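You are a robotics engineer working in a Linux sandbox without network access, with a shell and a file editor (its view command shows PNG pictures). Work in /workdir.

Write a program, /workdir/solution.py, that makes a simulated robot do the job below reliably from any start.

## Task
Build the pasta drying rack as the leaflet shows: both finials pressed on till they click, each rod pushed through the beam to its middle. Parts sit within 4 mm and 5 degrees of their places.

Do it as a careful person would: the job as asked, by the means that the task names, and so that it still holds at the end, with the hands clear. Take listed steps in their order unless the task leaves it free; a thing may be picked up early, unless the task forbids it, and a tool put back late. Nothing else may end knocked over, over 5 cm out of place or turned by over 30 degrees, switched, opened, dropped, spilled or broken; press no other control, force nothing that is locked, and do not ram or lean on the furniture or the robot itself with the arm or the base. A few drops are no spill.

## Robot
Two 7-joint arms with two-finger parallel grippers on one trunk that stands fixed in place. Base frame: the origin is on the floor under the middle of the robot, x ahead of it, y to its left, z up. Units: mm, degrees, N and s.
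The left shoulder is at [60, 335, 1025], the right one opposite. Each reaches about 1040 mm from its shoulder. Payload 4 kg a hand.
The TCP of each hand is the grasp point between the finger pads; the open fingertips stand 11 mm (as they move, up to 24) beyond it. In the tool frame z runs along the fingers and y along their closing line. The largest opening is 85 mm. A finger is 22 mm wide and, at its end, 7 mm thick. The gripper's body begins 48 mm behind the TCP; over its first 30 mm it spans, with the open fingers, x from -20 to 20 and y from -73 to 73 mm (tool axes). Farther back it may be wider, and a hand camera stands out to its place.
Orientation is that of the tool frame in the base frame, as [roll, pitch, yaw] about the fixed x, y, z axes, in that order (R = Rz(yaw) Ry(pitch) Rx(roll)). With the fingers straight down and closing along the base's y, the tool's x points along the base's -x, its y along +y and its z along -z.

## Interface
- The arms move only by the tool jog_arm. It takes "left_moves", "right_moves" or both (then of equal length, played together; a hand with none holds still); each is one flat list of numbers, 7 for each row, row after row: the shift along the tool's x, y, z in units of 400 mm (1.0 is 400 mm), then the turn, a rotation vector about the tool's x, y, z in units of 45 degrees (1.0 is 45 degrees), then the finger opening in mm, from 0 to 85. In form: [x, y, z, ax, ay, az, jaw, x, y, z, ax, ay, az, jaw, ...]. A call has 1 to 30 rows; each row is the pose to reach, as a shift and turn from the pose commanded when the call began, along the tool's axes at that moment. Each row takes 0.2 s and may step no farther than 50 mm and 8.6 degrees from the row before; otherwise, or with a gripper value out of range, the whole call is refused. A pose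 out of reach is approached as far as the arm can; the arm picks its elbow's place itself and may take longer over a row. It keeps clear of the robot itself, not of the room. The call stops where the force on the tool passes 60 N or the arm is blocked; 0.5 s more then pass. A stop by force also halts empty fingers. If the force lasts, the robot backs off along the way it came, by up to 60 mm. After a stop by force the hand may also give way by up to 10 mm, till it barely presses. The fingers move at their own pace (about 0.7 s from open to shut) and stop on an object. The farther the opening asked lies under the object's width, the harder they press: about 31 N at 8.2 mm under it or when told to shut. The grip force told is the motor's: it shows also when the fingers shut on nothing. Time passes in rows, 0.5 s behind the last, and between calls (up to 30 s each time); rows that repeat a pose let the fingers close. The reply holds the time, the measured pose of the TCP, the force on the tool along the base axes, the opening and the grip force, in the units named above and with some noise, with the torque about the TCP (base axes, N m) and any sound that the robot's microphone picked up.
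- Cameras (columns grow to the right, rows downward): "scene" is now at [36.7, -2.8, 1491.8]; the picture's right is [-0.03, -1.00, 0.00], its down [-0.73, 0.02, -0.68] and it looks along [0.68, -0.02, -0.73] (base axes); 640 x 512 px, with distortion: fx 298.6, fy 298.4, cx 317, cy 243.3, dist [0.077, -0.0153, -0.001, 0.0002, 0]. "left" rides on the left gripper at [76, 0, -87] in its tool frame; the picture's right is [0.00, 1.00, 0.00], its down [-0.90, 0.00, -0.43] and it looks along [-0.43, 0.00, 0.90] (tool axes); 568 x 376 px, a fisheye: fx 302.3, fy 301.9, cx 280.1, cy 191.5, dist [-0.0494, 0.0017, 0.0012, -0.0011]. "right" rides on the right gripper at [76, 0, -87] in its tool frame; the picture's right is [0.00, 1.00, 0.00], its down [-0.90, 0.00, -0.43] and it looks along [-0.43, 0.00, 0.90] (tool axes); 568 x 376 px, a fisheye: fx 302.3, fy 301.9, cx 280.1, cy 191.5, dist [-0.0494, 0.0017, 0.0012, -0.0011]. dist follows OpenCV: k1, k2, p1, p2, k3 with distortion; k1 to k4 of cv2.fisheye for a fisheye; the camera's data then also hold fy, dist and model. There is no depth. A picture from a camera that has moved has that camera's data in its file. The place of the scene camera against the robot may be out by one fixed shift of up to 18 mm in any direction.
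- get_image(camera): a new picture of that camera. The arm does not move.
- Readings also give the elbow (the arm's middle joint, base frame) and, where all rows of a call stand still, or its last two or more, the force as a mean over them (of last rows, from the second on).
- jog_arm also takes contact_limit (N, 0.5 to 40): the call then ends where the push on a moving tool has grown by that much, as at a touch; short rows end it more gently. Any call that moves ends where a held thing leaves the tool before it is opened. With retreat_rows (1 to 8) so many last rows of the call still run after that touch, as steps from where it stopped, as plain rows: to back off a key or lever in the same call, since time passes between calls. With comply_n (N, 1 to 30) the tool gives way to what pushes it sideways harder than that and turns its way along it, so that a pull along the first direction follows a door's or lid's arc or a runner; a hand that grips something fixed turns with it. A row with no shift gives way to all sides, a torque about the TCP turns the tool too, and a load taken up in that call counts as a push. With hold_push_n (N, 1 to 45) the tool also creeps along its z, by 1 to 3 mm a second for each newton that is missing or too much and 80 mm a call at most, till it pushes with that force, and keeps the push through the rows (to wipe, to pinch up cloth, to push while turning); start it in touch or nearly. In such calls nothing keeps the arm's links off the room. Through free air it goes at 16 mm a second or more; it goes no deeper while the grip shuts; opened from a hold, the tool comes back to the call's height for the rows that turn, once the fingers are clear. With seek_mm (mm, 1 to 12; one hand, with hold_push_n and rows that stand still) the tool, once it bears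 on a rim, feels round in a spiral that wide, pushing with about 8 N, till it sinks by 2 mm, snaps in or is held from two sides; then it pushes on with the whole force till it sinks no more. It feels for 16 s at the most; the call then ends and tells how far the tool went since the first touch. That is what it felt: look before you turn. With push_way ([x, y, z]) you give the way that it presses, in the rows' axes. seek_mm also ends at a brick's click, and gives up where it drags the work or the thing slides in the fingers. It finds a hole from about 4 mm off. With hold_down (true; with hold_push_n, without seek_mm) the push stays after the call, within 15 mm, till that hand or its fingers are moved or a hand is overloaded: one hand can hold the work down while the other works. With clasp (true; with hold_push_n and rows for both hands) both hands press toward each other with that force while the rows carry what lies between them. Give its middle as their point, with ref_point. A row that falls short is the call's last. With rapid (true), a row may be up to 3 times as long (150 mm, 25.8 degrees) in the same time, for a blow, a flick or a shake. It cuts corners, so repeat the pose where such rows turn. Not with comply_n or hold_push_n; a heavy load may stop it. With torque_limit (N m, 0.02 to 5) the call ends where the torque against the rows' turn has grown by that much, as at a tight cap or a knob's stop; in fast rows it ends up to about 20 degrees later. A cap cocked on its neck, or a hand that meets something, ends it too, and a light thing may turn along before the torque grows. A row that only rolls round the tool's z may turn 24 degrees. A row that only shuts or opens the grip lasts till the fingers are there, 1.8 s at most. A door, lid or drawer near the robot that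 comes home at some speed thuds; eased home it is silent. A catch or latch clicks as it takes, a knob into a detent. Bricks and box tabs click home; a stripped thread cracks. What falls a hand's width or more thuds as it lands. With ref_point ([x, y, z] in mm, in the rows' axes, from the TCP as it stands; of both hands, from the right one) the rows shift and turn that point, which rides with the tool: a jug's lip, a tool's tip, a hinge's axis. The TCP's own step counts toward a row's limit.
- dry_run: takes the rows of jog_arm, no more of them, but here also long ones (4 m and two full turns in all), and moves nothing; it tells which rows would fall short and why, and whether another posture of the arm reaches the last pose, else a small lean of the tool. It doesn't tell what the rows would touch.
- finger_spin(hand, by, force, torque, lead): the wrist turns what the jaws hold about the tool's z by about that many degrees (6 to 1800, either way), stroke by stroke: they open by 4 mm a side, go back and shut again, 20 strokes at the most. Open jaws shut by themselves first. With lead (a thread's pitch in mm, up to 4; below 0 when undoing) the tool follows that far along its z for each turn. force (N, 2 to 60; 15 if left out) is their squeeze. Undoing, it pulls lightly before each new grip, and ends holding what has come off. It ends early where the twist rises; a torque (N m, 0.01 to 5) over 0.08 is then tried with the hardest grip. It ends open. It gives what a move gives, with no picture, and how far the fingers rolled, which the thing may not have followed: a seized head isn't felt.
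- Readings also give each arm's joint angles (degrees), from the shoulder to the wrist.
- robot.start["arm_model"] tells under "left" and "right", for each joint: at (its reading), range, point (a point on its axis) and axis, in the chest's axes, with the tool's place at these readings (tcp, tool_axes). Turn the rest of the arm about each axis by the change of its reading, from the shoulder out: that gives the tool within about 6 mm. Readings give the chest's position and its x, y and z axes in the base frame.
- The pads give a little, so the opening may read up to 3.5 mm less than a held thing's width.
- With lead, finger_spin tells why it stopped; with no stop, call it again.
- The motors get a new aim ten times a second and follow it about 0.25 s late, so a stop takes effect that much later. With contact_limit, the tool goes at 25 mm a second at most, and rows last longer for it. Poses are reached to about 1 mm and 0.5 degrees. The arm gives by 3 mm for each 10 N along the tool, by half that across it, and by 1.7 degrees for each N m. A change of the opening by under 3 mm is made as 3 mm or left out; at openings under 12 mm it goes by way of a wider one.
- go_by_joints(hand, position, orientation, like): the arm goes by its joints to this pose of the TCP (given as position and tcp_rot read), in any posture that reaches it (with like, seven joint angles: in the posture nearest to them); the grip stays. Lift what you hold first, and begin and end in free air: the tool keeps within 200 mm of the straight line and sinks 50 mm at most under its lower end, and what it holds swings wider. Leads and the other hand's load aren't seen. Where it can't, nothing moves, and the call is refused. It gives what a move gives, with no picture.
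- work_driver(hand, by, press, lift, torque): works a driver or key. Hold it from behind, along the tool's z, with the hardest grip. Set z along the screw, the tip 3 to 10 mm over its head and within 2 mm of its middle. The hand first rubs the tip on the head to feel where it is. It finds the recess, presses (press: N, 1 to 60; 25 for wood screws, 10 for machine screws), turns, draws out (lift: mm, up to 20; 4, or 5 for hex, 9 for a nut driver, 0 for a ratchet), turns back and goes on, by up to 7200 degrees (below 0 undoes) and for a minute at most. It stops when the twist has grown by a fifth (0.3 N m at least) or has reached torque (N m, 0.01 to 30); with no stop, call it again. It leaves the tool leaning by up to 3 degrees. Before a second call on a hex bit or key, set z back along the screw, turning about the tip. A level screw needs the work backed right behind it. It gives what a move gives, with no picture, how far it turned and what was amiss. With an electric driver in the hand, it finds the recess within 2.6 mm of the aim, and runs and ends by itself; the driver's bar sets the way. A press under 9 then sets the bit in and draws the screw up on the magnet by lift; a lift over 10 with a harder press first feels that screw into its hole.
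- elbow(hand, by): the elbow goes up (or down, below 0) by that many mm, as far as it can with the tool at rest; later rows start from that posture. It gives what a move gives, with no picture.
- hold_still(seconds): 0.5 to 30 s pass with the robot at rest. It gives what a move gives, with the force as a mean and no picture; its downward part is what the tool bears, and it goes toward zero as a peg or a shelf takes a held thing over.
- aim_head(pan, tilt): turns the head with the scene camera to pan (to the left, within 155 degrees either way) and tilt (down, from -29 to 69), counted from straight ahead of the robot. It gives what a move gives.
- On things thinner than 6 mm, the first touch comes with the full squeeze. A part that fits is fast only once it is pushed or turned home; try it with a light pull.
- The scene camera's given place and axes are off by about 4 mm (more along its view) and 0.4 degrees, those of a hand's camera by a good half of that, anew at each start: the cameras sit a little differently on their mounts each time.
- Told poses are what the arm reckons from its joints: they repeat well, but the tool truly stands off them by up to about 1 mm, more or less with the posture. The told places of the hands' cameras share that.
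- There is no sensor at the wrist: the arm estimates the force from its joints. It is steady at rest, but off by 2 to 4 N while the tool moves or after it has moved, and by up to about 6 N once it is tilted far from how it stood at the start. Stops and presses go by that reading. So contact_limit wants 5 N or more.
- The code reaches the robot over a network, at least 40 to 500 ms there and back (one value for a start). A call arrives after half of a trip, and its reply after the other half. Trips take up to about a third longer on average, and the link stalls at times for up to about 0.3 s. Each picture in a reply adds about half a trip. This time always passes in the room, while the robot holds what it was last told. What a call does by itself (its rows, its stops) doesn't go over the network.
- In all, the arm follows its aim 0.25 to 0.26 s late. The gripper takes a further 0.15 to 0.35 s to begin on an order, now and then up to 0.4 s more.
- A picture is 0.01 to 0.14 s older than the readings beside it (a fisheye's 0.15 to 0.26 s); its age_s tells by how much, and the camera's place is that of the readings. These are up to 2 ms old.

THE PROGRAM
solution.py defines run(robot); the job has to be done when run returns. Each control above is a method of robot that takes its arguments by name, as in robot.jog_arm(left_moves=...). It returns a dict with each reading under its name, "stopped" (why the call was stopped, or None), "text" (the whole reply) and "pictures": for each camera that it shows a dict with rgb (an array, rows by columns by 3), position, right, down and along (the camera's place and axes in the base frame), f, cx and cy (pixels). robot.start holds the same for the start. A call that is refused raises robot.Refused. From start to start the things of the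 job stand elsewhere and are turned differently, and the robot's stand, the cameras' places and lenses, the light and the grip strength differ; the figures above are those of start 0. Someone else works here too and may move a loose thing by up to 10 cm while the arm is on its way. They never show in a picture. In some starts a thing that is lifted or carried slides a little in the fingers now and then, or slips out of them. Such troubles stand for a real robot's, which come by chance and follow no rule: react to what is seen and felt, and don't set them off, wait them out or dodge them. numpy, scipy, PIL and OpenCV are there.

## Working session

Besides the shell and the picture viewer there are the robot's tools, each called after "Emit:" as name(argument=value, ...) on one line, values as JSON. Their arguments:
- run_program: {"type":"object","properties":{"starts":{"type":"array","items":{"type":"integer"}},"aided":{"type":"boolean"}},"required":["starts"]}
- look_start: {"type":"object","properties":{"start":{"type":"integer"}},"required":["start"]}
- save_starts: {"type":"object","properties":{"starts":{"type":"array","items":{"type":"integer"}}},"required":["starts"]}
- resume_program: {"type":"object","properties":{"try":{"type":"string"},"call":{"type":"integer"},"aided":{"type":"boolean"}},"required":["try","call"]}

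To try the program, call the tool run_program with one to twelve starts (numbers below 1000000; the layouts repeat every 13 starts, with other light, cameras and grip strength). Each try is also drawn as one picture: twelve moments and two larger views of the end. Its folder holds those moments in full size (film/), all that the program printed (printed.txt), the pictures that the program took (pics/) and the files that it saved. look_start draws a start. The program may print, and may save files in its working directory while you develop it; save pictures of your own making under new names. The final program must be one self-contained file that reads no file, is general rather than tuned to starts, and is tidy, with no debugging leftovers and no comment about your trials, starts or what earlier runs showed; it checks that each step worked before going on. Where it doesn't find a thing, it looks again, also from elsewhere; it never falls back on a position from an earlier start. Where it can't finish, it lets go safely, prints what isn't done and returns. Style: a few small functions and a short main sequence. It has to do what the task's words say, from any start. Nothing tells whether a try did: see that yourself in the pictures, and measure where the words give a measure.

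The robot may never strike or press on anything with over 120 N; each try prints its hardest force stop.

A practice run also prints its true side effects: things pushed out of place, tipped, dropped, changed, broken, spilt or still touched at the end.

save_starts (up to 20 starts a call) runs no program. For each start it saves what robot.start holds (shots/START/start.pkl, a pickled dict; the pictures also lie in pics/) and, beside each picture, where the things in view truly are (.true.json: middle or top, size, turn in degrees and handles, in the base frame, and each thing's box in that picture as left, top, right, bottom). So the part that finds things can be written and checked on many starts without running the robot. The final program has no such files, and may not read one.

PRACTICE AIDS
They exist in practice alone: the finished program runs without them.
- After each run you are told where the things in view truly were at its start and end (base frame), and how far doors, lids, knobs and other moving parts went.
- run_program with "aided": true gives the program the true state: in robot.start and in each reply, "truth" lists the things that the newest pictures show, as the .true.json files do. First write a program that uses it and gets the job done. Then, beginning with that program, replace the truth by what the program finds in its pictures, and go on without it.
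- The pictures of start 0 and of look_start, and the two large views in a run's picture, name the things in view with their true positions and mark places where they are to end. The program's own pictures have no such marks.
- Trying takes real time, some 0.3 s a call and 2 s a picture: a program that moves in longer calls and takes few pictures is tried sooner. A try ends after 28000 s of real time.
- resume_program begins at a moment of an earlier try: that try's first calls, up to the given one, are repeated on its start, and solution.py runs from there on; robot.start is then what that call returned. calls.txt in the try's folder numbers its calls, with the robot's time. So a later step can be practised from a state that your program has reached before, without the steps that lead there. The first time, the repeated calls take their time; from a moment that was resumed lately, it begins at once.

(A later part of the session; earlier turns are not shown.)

Emit:
run_program(starts=[70,73,74,75,76,77,78,79,80,81,82,83], aided=false)

```text
start 70: the program ran to its end; ended at 797 s after 466 calls; force stops 0; side effects: none; picture: runs/036_start70/film.png
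truly, at the start (base frame, mm): pasta rack base middle [830.0, -114.0, 753.0], turned -93.0 degrees; rack upright middle [559.0, 96.0, 754.0], turned -103.0 degrees; rack upright middle [529.0, -180.0, 754.0], turned -88.0 degrees; rack beam middle [660.0, -100.0, 755.0], turned -94.0 degrees; drying rod middle [734.0, 376.0, 756.0], turned -79.0 degrees; drying rod middle [742.0, 335.0, 756.0], turned -79.0 degrees; drying rod middle [750.0, 293.0, 756.0], turned -79.0 degrees; drying rod middle [758.0, 252.0, 756.0], turned -79.0 degrees; drying rod middle [746.0, -367.0, 756.0], turned -73.0 degrees; drying rod middle [758.0, -407.0, 756.0], turned -73.0 degrees; drying rod middle [770.0, -447.0, 756.0], turned -73.0 degrees; drying rod middle [782.0, -487.0, 756.0], turned -73.0 degrees; rack finial middle [724.0, 73.0, 754.0], turned -165.0 degrees; rack finial middle [718.0, -259.0, 754.0], turned 8.0 degrees; rod rest middle [746.0, 314.0, 746.0], turned -79.0 degrees
truly, at the end (base frame, mm): pasta rack base middle [830.0, -115.0, 753.0], turned -93.0 degrees; rack upright middle [839.0, 35.0, 854.0], turned 177.0 degrees; rack upright middle [822.0, -264.0, 854.0], turned -4.0 degrees; rack beam middle [831.0, -114.0, 932.0], turned -93.0 degrees; drying rod middle [838.0, 1.0, 932.0], turned -93.0 degrees; drying rod middle [836.0, -32.0, 932.0], turned -93.0 degrees; drying rod middle [835.0, -65.0, 932.0], turned -94.0 degrees; drying rod middle [831.0, -98.0, 932.0], turned -94.0 degrees; drying rod middle [829.0, -131.0, 932.0], turned -94.0 degrees; drying rod middle [827.0, -164.0, 932.0], turned -94.0 degrees; drying rod middle [826.0, -197.0, 932.0], turned -94.0 degrees; drying rod middle [822.0, -230.0, 932.0], turned -93.0 degrees; rack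 finial middle [839.0, 35.0, 961.0], turned -173.0 degrees; rack finial middle [822.0, -264.0, 961.0], turned -1.0 degrees; rod rest middle [764.0, -427.0, 746.0], turned -73.0 degrees
The rack is built.

start 73: the program ran to its end; ended at 1022 s after 570 calls; force stops 0; side effects: none; picture: runs/036_start73/film.png
truly, at the start (base frame, mm): pasta rack base middle [829.0, 10.0, 753.0], turned -79.0 degrees; rack upright middle [603.0, 144.0, 754.0], turned -79.0 degrees; rack upright middle [634.0, -144.0, 754.0], turned -83.0 degrees; rack beam middle [691.0, -24.0, 755.0], turned -90.0 degrees; drying rod middle [748.0, 427.0, 756.0], turned -78.0 degrees; drying rod middle [757.0, 386.0, 756.0], turned -78.0 degrees; drying rod middle [765.0, 345.0, 756.0], turned -78.0 degrees; drying rod middle [774.0, 303.0, 756.0], turned -78.0 degrees; drying rod middle [699.0, -342.0, 756.0], turned -80.0 degrees; drying rod middle [707.0, -384.0, 756.0], turned -80.0 degrees; drying rod middle [714.0, -425.0, 756.0], turned -80.0 degrees; drying rod middle [721.0, -466.0, 756.0], turned -80.0 degrees; rack finial middle [673.0, 213.0, 754.0], turned -54.0 degrees; rack finial middle [764.0, -256.0, 754.0], turned 22.0 degrees; rod rest middle [761.0, 365.0, 746.0], turned -78.0 degrees
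truly, at the end (base frame, mm): pasta rack base middle [830.0, 10.0, 753.0], turned -79.0 degrees; rack upright middle [801.0, 157.0, 853.0], turned -169.0 degrees; rack upright middle [858.0, -137.0, 853.0], turned 11.0 degrees; rack beam middle [830.0, 10.0, 932.0], turned -79.0 degrees; drying rod middle [808.0, 123.0, 932.0], turned -79.0 degrees; drying rod middle [814.0, 90.0, 932.0], turned -79.0 degrees; drying rod middle [818.0, 58.0, 932.0], turned -80.0 degrees; drying rod middle [825.0, 26.0, 932.0], turned -81.0 degrees; drying rod middle [834.0, -6.0, 932.0], turned -80.0 degrees; drying rod middle [841.0, -38.0, 932.0], turned -80.0 degrees; drying rod middle [847.0, -71.0, 932.0], turned -79.0 degrees; drying rod middle [853.0, -103.0, 932.0], turned -79.0 degrees; rack finial middle [801.0, 157.0, 961.0], turned -69.0 degrees; rack finial middle [858.0, -137.0, 961.0], turned 26.0 degrees; rod rest middle [710.0, -404.0, 746.0], turned -80.0 degrees; rod rest middle [761.0, 365.0, 746.0], turned -78.0 degrees
Trouble: the left hand has lost its part
The rack is built.

start 74: the program ran to its end; ended at 731 s after 427 calls; force stops 0; side effects: none; picture: runs/036_start74/film.png
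truly, at the start (base frame, mm): pasta rack base middle [792.0, 12.0, 753.0], turned -71.0 degrees; rack upright middle [573.0, 146.0, 754.0], turned -83.0 degrees; rack upright middle [548.0, -100.0, 754.0], turned -93.0 degrees; rack beam middle [651.0, -19.0, 755.0], turned -90.0 degrees; drying rod middle [681.0, 403.0, 756.0], turned -61.0 degrees; drying rod middle [701.0, 366.0, 756.0], turned -61.0 degrees; drying rod middle [722.0, 330.0, 756.0], turned -61.0 degrees; drying rod middle [743.0, 293.0, 756.0], turned -61.0 degrees; drying rod middle [767.0, -331.0, 756.0], turned -89.0 degrees; drying rod middle [767.0, -373.0, 756.0], turned -89.0 degrees; drying rod middle [768.0, -415.0, 756.0], turned -89.0 degrees; drying rod middle [768.0, -457.0, 756.0], turned -89.0 degrees; rack finial middle [513.0, 210.0, 754.0], turned -93.0 degrees; rack finial middle [854.0, -227.0, 754.0], turned 7.0 degrees; rod rest middle [712.0, 348.0, 746.0], turned -61.0 degrees; rod rest middle [768.0, -394.0, 746.0], turned -89.0 degrees
truly, at the end (base frame, mm): pasta rack base middle [792.0, 12.0, 753.0], turned -71.0 degrees; rack upright middle [742.0, 154.0, 853.0], turned 110.0 degrees; rack upright middle [842.0, -129.0, 853.0], turned 19.0 degrees; rack beam middle [792.0, 13.0, 932.0], turned -71.0 degrees; drying rod middle [765.0, 91.0, 932.0], turned -71.0 degrees; drying rod middle [753.0, 122.0, 932.0], turned -71.0 degrees; drying rod middle [777.0, 60.0, 932.0], turned -71.0 degrees; drying rod middle [786.0, 28.0, 932.0], turned -71.0 degrees; drying rod middle [798.0, -3.0, 932.0], turned -72.0 degrees; drying rod middle [810.0, -33.0, 932.0], turned -71.0 degrees; drying rod middle [821.0, -64.0, 932.0], turned -71.0 degrees; drying rod middle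 [831.0, -96.0, 932.0], turned -71.0 degrees; rack finial middle [742.0, 154.0, 961.0], turned -102.0 degrees; rack finial middle [842.0, -129.0, 961.0], turned 20.0 degrees; rod rest middle [712.0, 348.0, 746.0], turned -61.0 degrees; rod rest middle [768.0, -394.0, 746.0], turned -89.0 degrees
The rack is built.

start 75: the program ran to its end; ended at 1181 s after 634 calls; force stops 0; side effects: none; picture: runs/036_start75/film.png
truly, at the start (base frame, mm): pasta rack base middle [779.0, -65.0, 753.0], turned 75.0 degrees; rack upright middle [558.0, -14.0, 754.0], turned -88.0 degrees; rack upright middle [580.0, -252.0, 754.0], turned -90.0 degrees; rack beam middle [628.0, -139.0, 755.0], turned -90.0 degrees; drying rod middle [653.0, 294.0, 756.0], turned -90.0 degrees; drying rod middle [653.0, 252.0, 756.0], turned -90.0 degrees; drying rod middle [652.0, 210.0, 756.0], turned -90.0 degrees; drying rod middle [652.0, 168.0, 756.0], turned -90.0 degrees; drying rod middle [651.0, -419.0, 756.0], turned -72.0 degrees; drying rod middle [664.0, -459.0, 756.0], turned -72.0 degrees; drying rod middle [677.0, -499.0, 756.0], turned -72.0 degrees; drying rod middle [689.0, -539.0, 756.0], turned -72.0 degrees; rack finial middle [644.0, 107.0, 754.0], turned 53.0 degrees; rack finial middle [532.0, -186.0, 754.0], turned -87.0 degrees; rod rest middle [653.0, 231.0, 746.0], turned -90.0 degrees
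truly, at the end (base frame, mm): pasta rack base middle [779.0, -65.0, 753.0], turned 75.0 degrees; rack upright middle [817.0, 80.0, 853.0], turned 165.0 degrees; rack upright middle [742.0, -210.0, 853.0], turned -15.0 degrees; rack beam middle [780.0, -64.0, 932.0], turned -105.0 degrees; drying rod middle [784.0, -48.0, 932.0], turned -105.0 degrees; drying rod middle [800.0, 16.0, 932.0], turned -106.0 degrees; drying rod middle [793.0, -17.0, 932.0], turned -105.0 degrees; drying rod middle [807.0, 48.0, 932.0], turned -105.0 degrees; drying rod middle [776.0, -80.0, 932.0], turned -105.0 degrees; drying rod middle [767.0, -112.0, 932.0], turned -105.0 degrees; drying rod middle [760.0, -144.0, 932.0], turned -105.0 degrees; drying rod middle [752.0, -176.0, 932.0], turned -104.0 degrees; rack finial middle [817.0, 80.0, 961.0], turned 33.0 degrees; rack finial middle [742.0, -210.0, 961.0], turned -107.0 degrees; rod rest middle [653.0, 231.0, 746.0], turned -90.0 degrees; rod rest middle [670.0, -479.0, 746.0], turned -72.0 degrees
Trouble: the rod does not go in
The rack is built.

start 76: the program ran to its end; ended at 890 s after 516 calls; force stops 0; side effects: none; picture: runs/036_start76/film.png
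truly, at the start (base frame, mm): pasta rack base middle [790.0, 42.0, 753.0], turned 101.0 degrees; rack upright middle [609.0, 127.0, 754.0], turned -81.0 degrees; rack upright middle [549.0, -160.0, 754.0], turned -81.0 degrees; rack beam middle [670.0, 13.0, 755.0], turned -90.0 degrees; drying rod middle [717.0, 420.0, 756.0], turned -98.0 degrees; drying rod middle [711.0, 378.0, 756.0], turned -98.0 degrees; drying rod middle [705.0, 336.0, 756.0], turned -98.0 degrees; drying rod middle [699.0, 295.0, 756.0], turned -98.0 degrees; drying rod middle [660.0, -319.0, 756.0], turned -99.0 degrees; drying rod middle [653.0, -360.0, 756.0], turned -99.0 degrees; drying rod middle [646.0, -402.0, 756.0], turned -99.0 degrees; drying rod middle [639.0, -443.0, 756.0], turned -99.0 degrees; rack finial middle [580.0, -14.0, 754.0], turned -92.0 degrees; rack finial middle [816.0, -191.0, 754.0], turned -102.0 degrees; rod rest middle [650.0, -381.0, 746.0], turned -99.0 degrees; rod rest middle [708.0, 357.0, 746.0], turned -98.0 degrees
truly, at the end (base frame, mm): pasta rack base middle [790.0, 42.0, 753.0], turned 101.0 degrees; rack upright middle [760.0, 189.0, 853.0], turned 102.0 degrees; rack upright middle [820.0, -105.0, 853.0], turned 11.0 degrees; rack beam middle [790.0, 41.0, 932.0], turned -78.0 degrees; drying rod middle [766.0, 154.0, 932.0], turned -78.0 degrees; drying rod middle [774.0, 122.0, 932.0], turned -79.0 degrees; drying rod middle [782.0, 90.0, 932.0], turned -79.0 degrees; drying rod middle [785.0, 57.0, 932.0], turned -79.0 degrees; drying rod middle [793.0, 25.0, 932.0], turned -79.0 degrees; drying rod middle [798.0, -8.0, 932.0], turned -79.0 degrees; drying rod middle [805.0, -40.0, 932.0], turned -79.0 degrees; drying rod middle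 [813.0, -72.0, 932.0], turned -78.0 degrees; rack finial middle [820.0, -105.0, 961.0], turned 84.0 degrees; rack finial middle [760.0, 189.0, 961.0], turned -153.0 degrees; rod rest middle [650.0, -381.0, 746.0], turned -99.0 degrees; rod rest middle [708.0, 357.0, 746.0], turned -98.0 degrees
Trouble: the left hand has lost its part
Trouble: the right hand has lost its part
The rack is built.

start 77: the program ran to its end; ended at 1048 s after 592 calls; force stops 0; side effects: none; picture: runs/036_start77/film.png
truly, at the start (base frame, mm): pasta rack base middle [453.0, 620.0, 753.0], turned -38.0 degrees; rack upright middle [260.0, 557.0, 754.0], turned -50.0 degrees; rack upright middle [430.0, 384.0, 754.0], turned -46.0 degrees; rack beam middle [440.0, 462.0, 755.0], turned -44.0 degrees; drying rod middle [122.0, 844.0, 756.0], turned -53.0 degrees; drying rod middle [148.0, 811.0, 756.0], turned -53.0 degrees; drying rod middle [173.0, 777.0, 756.0], turned -53.0 degrees; drying rod middle [199.0, 744.0, 756.0], turned -53.0 degrees; drying rod middle [693.0, 403.0, 756.0], turned -12.0 degrees; drying rod middle [734.0, 394.0, 756.0], turned -12.0 degrees; drying rod middle [775.0, 385.0, 756.0], turned -12.0 degrees; drying rod middle [816.0, 376.0, 756.0], turned -12.0 degrees; rack finial middle [281.0, 451.0, 754.0], turned 37.0 degrees; rack finial middle [491.0, 236.0, 754.0], turned -143.0 degrees; pasta rack leaflet middle [698.0, 758.0, 873.0], turned -49.0 degrees; rod rest middle [754.0, 390.0, 746.0], turned -12.0 degrees
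truly, at the end (base frame, mm): pasta rack base middle [453.0, 620.0, 753.0], turned -38.0 degrees; rack upright middle [334.0, 712.0, 853.0], turned 143.0 degrees; rack upright middle [572.0, 529.0, 853.0], turned 52.0 degrees; rack beam middle [453.0, 621.0, 932.0], turned -38.0 degrees; drying rod middle [361.0, 691.0, 932.0], turned 142.0 degrees; drying rod middle [387.0, 671.0, 932.0], turned -38.0 degrees; drying rod middle [413.0, 650.0, 932.0], turned -38.0 degrees; drying rod middle [440.0, 631.0, 932.0], turned -38.0 degrees; drying rod middle [465.0, 610.0, 932.0], turned -38.0 degrees; drying rod middle [491.0, 590.0, 932.0], turned -39.0 degrees; drying rod middle [517.0, 570.0, 932.0], turned -38.0 degrees; drying rod middle [545.0, 551.0, 932.0], turned -38.0 degrees; rack finial middle [334.0, 712.0, 961.0], turned 179.0 degrees; rack finial middle [572.0, 529.0, 961.0], turned -143.0 degrees; rod rest middle [754.0, 390.0, 746.0], turned -12.0 degrees
Trouble: the right arm finds no way
The rack is built.

start 78: the program ran to its end; ended at 68 s after 15 calls; force stops 3, the hardest at 79 N; side effects: none; picture: runs/036_start78/film.png
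truly, at the start (base frame, mm): pasta rack base middle [794.0, -82.0, 753.0], turned -87.0 degrees; rack upright middle [584.0, 108.0, 754.0], turned -97.0 degrees; rack upright middle [584.0, -137.0, 754.0], turned -92.0 degrees; rack beam middle [523.0, -16.0, 755.0], turned 90.0 degrees; drying rod middle [739.0, 395.0, 756.0], turned -112.0 degrees; drying rod middle [723.0, 356.0, 756.0], turned -112.0 degrees; drying rod middle [707.0, 318.0, 756.0], turned -112.0 degrees; drying rod middle [691.0, 279.0, 756.0], turned -112.0 degrees; drying rod middle [670.0, -365.0, 756.0], turned -52.0 degrees; drying rod middle [696.0, -398.0, 756.0], turned -52.0 degrees; drying rod middle [722.0, -431.0, 756.0], turned -52.0 degrees; drying rod middle [749.0, -464.0, 756.0], turned -52.0 degrees; rack finial middle [662.0, 90.0, 754.0], turned -144.0 degrees; rack finial middle [649.0, -90.0, 754.0], turned -161.0 degrees; rod rest middle [715.0, 337.0, 746.0], turned -112.0 degrees; rod rest middle [709.0, -414.0, 746.0], turned -52.0 degrees
truly, at the end (base frame, mm): pasta rack base middle [794.0, -82.0, 753.0], turned -87.0 degrees; rack upright middle [584.0, 108.0, 754.0], turned -97.0 degrees; rack upright middle [584.0, -137.0, 754.0], turned -92.0 degrees; rack beam middle [523.0, -16.0, 755.0], turned 90.0 degrees; drying rod middle [739.0, 395.0, 756.0], turned -112.0 degrees; drying rod middle [723.0, 356.0, 756.0], turned -112.0 degrees; drying rod middle [707.0, 318.0, 756.0], turned -112.0 degrees; drying rod middle [691.0, 279.0, 756.0], turned -112.0 degrees; drying rod middle [670.0, -365.0, 756.0], turned -52.0 degrees; drying rod middle [696.0, -398.0, 756.0], turned -52.0 degrees; drying rod middle [722.0, -431.0, 756.0], turned -52.0 degrees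; drying rod middle [749.0, -464.0, 756.0], turned -52.0 degrees; rack finial middle [662.0, 90.0, 754.0], turned -144.0 degrees; rack finial middle [649.0, -90.0, 754.0], turned -161.0 degrees; rod rest middle [709.0, -414.0, 746.0], turned -52.0 degrees
Trouble: stopped (right hand): the arm was blocked (upper arm on something outside); the commanded pose is now the measured one
Trouble: stopped (right hand): the arm was blocked; the commanded pose is now the measured one
Trouble: stopped (right hand): the force on the tool passed its limit at 60 N (the readings are from after the stop); the commanded pose is now the measured one
Trouble: the right arm finds no free way
Trouble: the right arm finds no free way
Trouble: stopped (right hand): the force on the tool passed its limit at 70 N (the readings are from after the stop); the commanded pose is now the measured one
Trouble: stopped (right hand): the force on the tool passed its limit at 79 N (the readings are from after the stop); the commanded pose is now the measured one
Stopped: stopped (right hand): the force on the tool passed its limit at 79 N (the readings are from after the stop); the commanded pose is now the measured one
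Not done: finding the parts, upright, upright, beam, finial, finial, rod, rod, rod, rod, rod, rod, rod, rod, centring

start 79: the program ran to its end; ended at 909 s after 495 calls; force stops 0; side effects: none; picture: runs/036_start79/film.png
truly, at the start (base frame, mm): pasta rack base middle [806.0, -45.0, 753.0], turned 75.0 degrees; rack upright middle [596.0, 33.0, 754.0], turned -100.0 degrees; rack upright middle [609.0, -210.0, 754.0], turned -82.0 degrees; rack beam middle [670.0, -117.0, 755.0], turned -91.0 degrees; drying rod middle [654.0, 348.0, 756.0], turned -64.0 degrees; drying rod middle [673.0, 310.0, 756.0], turned -64.0 degrees; drying rod middle [691.0, 273.0, 756.0], turned -64.0 degrees; drying rod middle [710.0, 235.0, 756.0], turned -64.0 degrees; drying rod middle [762.0, -378.0, 756.0], turned -106.0 degrees; drying rod middle [750.0, -418.0, 756.0], turned -106.0 degrees; drying rod middle [738.0, -458.0, 756.0], turned -106.0 degrees; drying rod middle [727.0, -499.0, 756.0], turned -106.0 degrees; rack finial middle [524.0, 151.0, 754.0], turned -162.0 degrees; rack finial middle [608.0, -352.0, 754.0], turned -152.0 degrees; rod rest middle [682.0, 291.0, 746.0], turned -64.0 degrees
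truly, at the end (base frame, mm): pasta rack base middle [806.0, -46.0, 753.0], turned 75.0 degrees; rack upright middle [844.0, 100.0, 853.0], turned 165.0 degrees; rack upright middle [768.0, -190.0, 853.0], turned -15.0 degrees; rack beam middle [807.0, -45.0, 932.0], turned -105.0 degrees; drying rod middle [835.0, 67.0, 932.0], turned -105.0 degrees; drying rod middle [827.0, 35.0, 932.0], turned -105.0 degrees; drying rod middle [819.0, 3.0, 932.0], turned -105.0 degrees; drying rod middle [811.0, -29.0, 932.0], turned -105.0 degrees; drying rod middle [803.0, -61.0, 932.0], turned -105.0 degrees; drying rod middle [795.0, -93.0, 932.0], turned -105.0 degrees; drying rod middle [785.0, -125.0, 932.0], turned -105.0 degrees; drying rod middle [778.0, -157.0, 932.0], turned -105.0 degrees; rack finial middle [844.0, 100.0, 961.0], turned 178.0 degrees; rack finial middle [768.0, -190.0, 961.0], turned -73.0 degrees; rod rest middle [744.0, -438.0, 746.0], turned -106.0 degrees; rod rest middle [682.0, 291.0, 746.0], turned -64.0 degrees
Trouble: the upright is not where it was
The rack is built.

start 80: the program ran to its end; ended at 878 s after 496 calls; force stops 0; side effects: none; picture: runs/036_start80/film.png
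truly, at the start (base frame, mm): pasta rack base middle [786.0, 11.0, 753.0], turned -95.0 degrees; rack upright middle [580.0, 111.0, 754.0], turned -90.0 degrees; rack upright middle [571.0, -125.0, 754.0], turned -88.0 degrees; rack beam middle [656.0, 4.0, 755.0], turned -97.0 degrees; drying rod middle [654.0, 387.0, 756.0], turned -65.0 degrees; drying rod middle [671.0, 349.0, 756.0], turned -65.0 degrees; drying rod middle [689.0, 311.0, 756.0], turned -65.0 degrees; drying rod middle [706.0, 273.0, 756.0], turned -65.0 degrees; drying rod middle [747.0, -325.0, 756.0], turned -82.0 degrees; drying rod middle [753.0, -367.0, 756.0], turned -82.0 degrees; drying rod middle [759.0, -409.0, 756.0], turned -82.0 degrees; drying rod middle [764.0, -450.0, 756.0], turned -82.0 degrees; rack finial middle [532.0, 36.0, 754.0], turned 162.0 degrees; rack finial middle [519.0, -56.0, 754.0], turned 128.0 degrees; rod rest middle [680.0, 330.0, 746.0], turned -65.0 degrees; rod rest middle [756.0, -388.0, 746.0], turned -82.0 degrees
truly, at the end (base frame, mm): pasta rack base middle [786.0, 11.0, 753.0], turned -95.0 degrees; rack upright middle [800.0, 160.0, 853.0], turned 175.0 degrees; rack upright middle [772.0, -139.0, 853.0], turned -6.0 degrees; rack beam middle [786.0, 10.0, 932.0], turned -95.0 degrees; drying rod middle [787.0, 27.0, 932.0], turned -96.0 degrees; drying rod middle [797.0, 125.0, 932.0], turned -95.0 degrees; drying rod middle [793.0, 93.0, 932.0], turned -95.0 degrees; drying rod middle [789.0, 60.0, 932.0], turned -96.0 degrees; drying rod middle [783.0, -6.0, 932.0], turned -96.0 degrees; drying rod middle [782.0, -39.0, 932.0], turned -95.0 degrees; drying rod middle [779.0, -72.0, 932.0], turned -95.0 degrees; drying rod middle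 [775.0, -105.0, 932.0], turned -95.0 degrees; rack finial middle [800.0, 160.0, 961.0], turned 154.0 degrees; rack finial middle [772.0, -139.0, 961.0], turned 93.0 degrees; rod rest middle [756.0, -388.0, 746.0], turned -82.0 degrees; rod rest middle [680.0, 330.0, 746.0], turned -66.0 degrees
Trouble: the left hand has lost its part
The rack is built.

start 81: the program ran to its end; ended at 898 s after 525 calls; force stops 0; side effects: none; picture: runs/036_start81/film.png
truly, at the start (base frame, mm): pasta rack base middle [787.0, -65.0, 753.0], turned -87.0 degrees; rack upright middle [570.0, 132.0, 754.0], turned -86.0 degrees; rack upright middle [578.0, -133.0, 754.0], turned -93.0 degrees; rack beam middle [638.0, -83.0, 755.0], turned -87.0 degrees; drying rod middle [732.0, 402.0, 756.0], turned -87.0 degrees; drying rod middle [734.0, 361.0, 756.0], turned -87.0 degrees; drying rod middle [736.0, 319.0, 756.0], turned -87.0 degrees; drying rod middle [738.0, 277.0, 756.0], turned -87.0 degrees; drying rod middle [716.0, -327.0, 756.0], turned -106.0 degrees; drying rod middle [704.0, -368.0, 756.0], turned -106.0 degrees; drying rod middle [692.0, -408.0, 756.0], turned -106.0 degrees; drying rod middle [681.0, -448.0, 756.0], turned -106.0 degrees; rack finial middle [683.0, 139.0, 754.0], turned -162.0 degrees; rack finial middle [522.0, -202.0, 754.0], turned -2.0 degrees; rod rest middle [735.0, 340.0, 746.0], turned -87.0 degrees; rod rest middle [698.0, -388.0, 746.0], turned -106.0 degrees
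truly, at the end (base frame, mm): pasta rack base middle [787.0, -65.0, 753.0], turned -87.0 degrees; rack upright middle [780.0, 85.0, 853.0], turned -177.0 degrees; rack upright middle [794.0, -215.0, 853.0], turned 3.0 degrees; rack beam middle [787.0, -65.0, 932.0], turned -87.0 degrees; drying rod middle [782.0, 50.0, 932.0], turned -87.0 degrees; drying rod middle [782.0, 17.0, 932.0], turned -87.0 degrees; drying rod middle [786.0, -15.0, 932.0], turned -87.0 degrees; drying rod middle [787.0, -48.0, 932.0], turned -87.0 degrees; drying rod middle [788.0, -81.0, 932.0], turned -87.0 degrees; drying rod middle [790.0, -114.0, 932.0], turned -87.0 degrees; drying rod middle [793.0, -147.0, 932.0], turned -87.0 degrees; drying rod middle [793.0, -180.0, 932.0], turned -87.0 degrees; rack finial middle [780.0, 85.0, 961.0], turned -162.0 degrees; rack finial middle [794.0, -215.0, 961.0], turned -45.0 degrees; rod rest middle [735.0, 340.0, 746.0], turned -87.0 degrees; red tape gun middle [694.0, 664.0, 769.0], turned 10.0 degrees
Trouble: the right hand has lost its part
The rack is built.

start 82: the program ran to its end; ended at 785 s after 451 calls; force stops 0; side effects: none; picture: runs/036_start82/film.png
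truly, at the start (base frame, mm): pasta rack base middle [795.0, -35.0, 753.0], turned -107.0 degrees; rack upright middle [574.0, 82.0, 754.0], turned -83.0 degrees; rack upright middle [563.0, -213.0, 754.0], turned -87.0 degrees; rack beam middle [652.0, -14.0, 755.0], turned -88.0 degrees; drying rod middle [766.0, 381.0, 756.0], turned -91.0 degrees; drying rod middle [765.0, 339.0, 756.0], turned -91.0 degrees; drying rod middle [765.0, 297.0, 756.0], turned -91.0 degrees; drying rod middle [764.0, 255.0, 756.0], turned -91.0 degrees; drying rod middle [752.0, -291.0, 756.0], turned -80.0 degrees; drying rod middle [759.0, -332.0, 756.0], turned -80.0 degrees; drying rod middle [767.0, -373.0, 756.0], turned -80.0 degrees; drying rod middle [775.0, -415.0, 756.0], turned -80.0 degrees; rack finial middle [511.0, 54.0, 754.0], turned 124.0 degrees; rack finial middle [496.0, -280.0, 754.0], turned 65.0 degrees; rod rest middle [765.0, 318.0, 746.0], turned -91.0 degrees
truly, at the end (base frame, mm): pasta rack base middle [795.0, -35.0, 753.0], turned -107.0 degrees; rack upright middle [838.0, 109.0, 853.0], turned 163.0 degrees; rack upright middle [752.0, -179.0, 853.0], turned -17.0 degrees; rack beam middle [795.0, -35.0, 932.0], turned -107.0 degrees; drying rod middle [829.0, 75.0, 932.0], turned -106.0 degrees; drying rod middle [820.0, 44.0, 932.0], turned -107.0 degrees; drying rod middle [810.0, 13.0, 932.0], turned -107.0 degrees; drying rod middle [800.0, -19.0, 932.0], turned -107.0 degrees; drying rod middle [791.0, -51.0, 932.0], turned -107.0 degrees; drying rod middle [781.0, -82.0, 932.0], turned -108.0 degrees; drying rod middle [770.0, -113.0, 932.0], turned -108.0 degrees; drying rod middle [762.0, -146.0, 932.0], turned -107.0 degrees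; rack finial middle [838.0, 109.0, 961.0], turned 119.0 degrees; rack finial middle [752.0, -179.0, 961.0], turned 140.0 degrees; red tape gun middle [694.0, 614.0, 769.0], turned 10.0 degrees; rod rest middle [763.0, -352.0, 746.0], turned -80.0 degrees
The rack is built.

start 83: the program ran to its end; ended at 930 s after 488 calls; force stops 0; side effects: none; picture: runs/036_start83/film.png
truly, at the start (base frame, mm): pasta rack base middle [830.0, -115.0, 753.0], turned -94.0 degrees; rack upright middle [559.0, 96.0, 754.0], turned -103.0 degrees; rack upright middle [529.0, -180.0, 754.0], turned -88.0 degrees; rack beam middle [660.0, -100.0, 755.0], turned -94.0 degrees; drying rod middle [735.0, 376.0, 756.0], turned -79.0 degrees; drying rod middle [742.0, 334.0, 756.0], turned -79.0 degrees; drying rod middle [750.0, 293.0, 756.0], turned -79.0 degrees; drying rod middle [758.0, 252.0, 756.0], turned -79.0 degrees; drying rod middle [746.0, -367.0, 756.0], turned -73.0 degrees; drying rod middle [758.0, -407.0, 756.0], turned -73.0 degrees; drying rod middle [770.0, -447.0, 756.0], turned -73.0 degrees; drying rod middle [782.0, -487.0, 756.0], turned -73.0 degrees; rack finial middle [724.0, 72.0, 754.0], turned -165.0 degrees; rack finial middle [718.0, -259.0, 754.0], turned 8.0 degrees; rod rest middle [746.0, 314.0, 746.0], turned -79.0 degrees
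truly, at the end (base frame, mm): pasta rack base middle [830.0, -115.0, 753.0], turned -93.0 degrees; rack upright middle [839.0, 35.0, 853.0], turned 176.0 degrees; rack upright middle [821.0, -264.0, 853.0], turned -4.0 degrees; rack beam middle [830.0, -115.0, 932.0], turned -93.0 degrees; drying rod middle [836.0, 0.0, 932.0], turned -93.0 degrees; drying rod middle [834.0, -33.0, 932.0], turned -94.0 degrees; drying rod middle [832.0, -66.0, 932.0], turned -94.0 degrees; drying rod middle [830.0, -99.0, 932.0], turned -94.0 degrees; drying rod middle [829.0, -132.0, 932.0], turned -94.0 degrees; drying rod middle [826.0, -164.0, 932.0], turned -94.0 degrees; drying rod middle [825.0, -197.0, 932.0], turned -94.0 degrees; drying rod middle [823.0, -231.0, 932.0], turned -94.0 degrees; rack finial middle [839.0, 35.0, 961.0], turned -178.0 degrees; rack finial middle [821.0, -264.0, 961.0], turned -49.0 degrees; rod rest middle [764.0, -427.0, 746.0], turned -73.0 degrees; rod rest middle [746.0, 314.0, 746.0], turned -79.0 degrees
Trouble: the finial is not where it was
The rack is built.
```

```bash
cd /workdir; cat runs/036_start78/log.txt | cut -c1-330; cat runs/036_start78/calls.txt; grep -l 'leant\|hardest press' runs/036*/log.txt
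```

```text
     fit v0 pads s3 share 0.84 d[0.3, -0.5, 1.9, -0.0, -0.0, 0.0] at [519.7, 157.9, 986.2] 0.0s
     fit v1 pads s3 share 0.86 d[2.6, 1.1, 4.0, -0.0, 0.0, 0.0] at [468.6, -271.1, 1051.5] 0.0s
     8.5 r gbj [489.4, -294.8, 1048.4] F[-0.6, -1.3, 0.3] w85.1/0.0 q[136, -42, 90, 87, 42, 92, 135] dq 0  
    11.0 r gbj [534.8, -656.2, 893.6] F[1.1, -0.9, -0.3] w85.1/0.0 q[102, -66, 97, 82, 60, 74, 103] dq 0  
  EXC swing Trouble stopped (right hand): the arm was blocked (upper arm on something outside); the commanded pose is now the measured one
  EXC survey Trouble stopped (right hand): the arm was blocked (upper arm on something outside); the commanded pose is now the measured one
  > withdraw
  EXC swing Trouble stopped (right hand): the arm was blocked; the commanded pose is now the measured one
  EXC survey Trouble stopped (right hand): the arm was blocked; the commanded pose is now the measured one
  > withdraw
  EXC swing Trouble stopped (right hand): the force on the tool passed its limit at 60 N (the readings are from after the stop); the commanded pose is now the measured on
  EXC survey Trouble stopped (right hand): the force on the tool passed its limit at 60 N (the readings are from after the stop); the commanded pose is now the measured on
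  > withdraw
  EXC survey Trouble the right arm finds no free way
  > withdraw
  EXC survey Trouble the right arm finds no free way
  > withdraw
  EXC swing Trouble stopped (right hand): the force on the tool passed its limit at 70 N (the readings are from after the stop); the commanded pose is now the measured on
  EXC survey Trouble stopped (right hand): the force on the tool passed its limit at 70 N (the readings are from after the stop); the commanded pose is now the measured on
  > withdraw
    54.7 r gbj [457.1, -779.1, 868.8] F[2.9, 6.2, 4.6] w85.1/0.1 q[104, -68, 105, 66, 65, 89, 90] dq 1  {'stops so far': '4, the hardest at 70 N'}
  EXC swing Trouble stopped (right hand): the force on the tool passed its limit at 79 N (the readings are from after the stop); the commanded pose is now the measured on
  EXC survey Trouble stopped (right hand): the force on the tool passed its limit at 79 N (the readings are from after the stop); the commanded pose is now the measured on
  > withdraw
    62.2 r gbj [516.8, -728.2, 832.2] F[1.3, -1.8, 0.5] w85.1/0.1 q[96, -73, 98, 87, 73, 67, 77] dq 0  {'the right upper arm leant on something, up to 26 N': '', 'hardest press of base, trunk or arm so far': '37 N', 'stops so far': '5, the hardest at 79 N'}
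  EXC swing Trouble stopped (right hand): the arm was blocked (upper arm on something outside); the commanded pose is now the measured one
    66.0 l gbj [424.5, 268.8, 1003.3] F[1.5, -0.5, -1.4] w85.1/0.2 q[-42, 33, -76, 97, 26, 78, 142] dq 0  {'the right upper arm leant on something, up to 18 N': '', 'hardest press of base, trunk or arm so far': '62 N', 'stops so far': '6, the hardest at 79 N'}
    68.4 l gbj [319.9, 359.2, 1029.6] F[1.0, -0.3, -0.5] w85.1/0.0 q[-80, 35, -113, 113, 33, 84, 139] dq 2  {'the right upper arm leant on something, up to 18 N': '', 'hardest press of base, trunk or arm so far': '62 N', 'stops so far': '6, the hardest at 79 N'}
END 15
1 1.4 s aim_head
2 2.5 s hold_still
3 2.6 s get_image
4 8.5 s go_by_joints
5 11.0 s go_by_joints
6 12.5 s go_by_joints
7 15.2 s go_by_joints
8 24.4 s go_by_joints
9 47.0 s go_by_joints
10 54.7 s go_by_joints
11 56.3 s go_by_joints
12 62.2 s go_by_joints
13 63.4 s go_by_joints
14 66.0 s go_by_joints
15 68.4 s go_by_joints
runs/036_start78/log.txt
```

View /workdir/runs/036_start78/film.png

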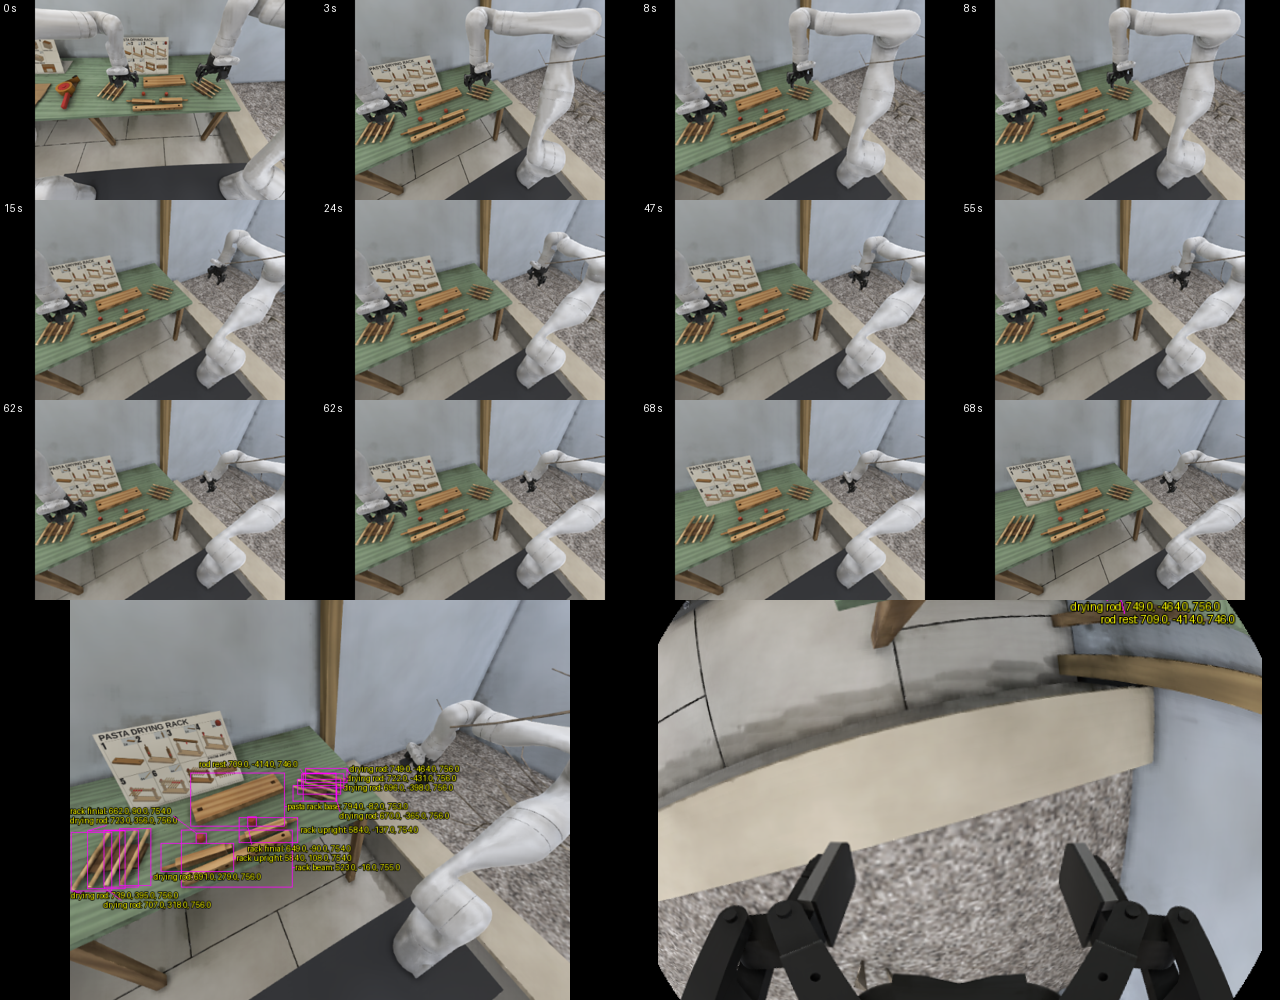

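Emit:
save_starts(starts=[75,77,78])

```text
shots/75: start.pkl, pics/000_scene.true.json, pics/000_right.true.json, pics/000_left.true.json
shots/77: start.pkl, pics/000_scene.true.json, pics/000_right.true.json, pics/000_left.true.json
shots/78: start.pkl, pics/000_scene.true.json, pics/000_right.true.json, pics/000_left.true.json
```

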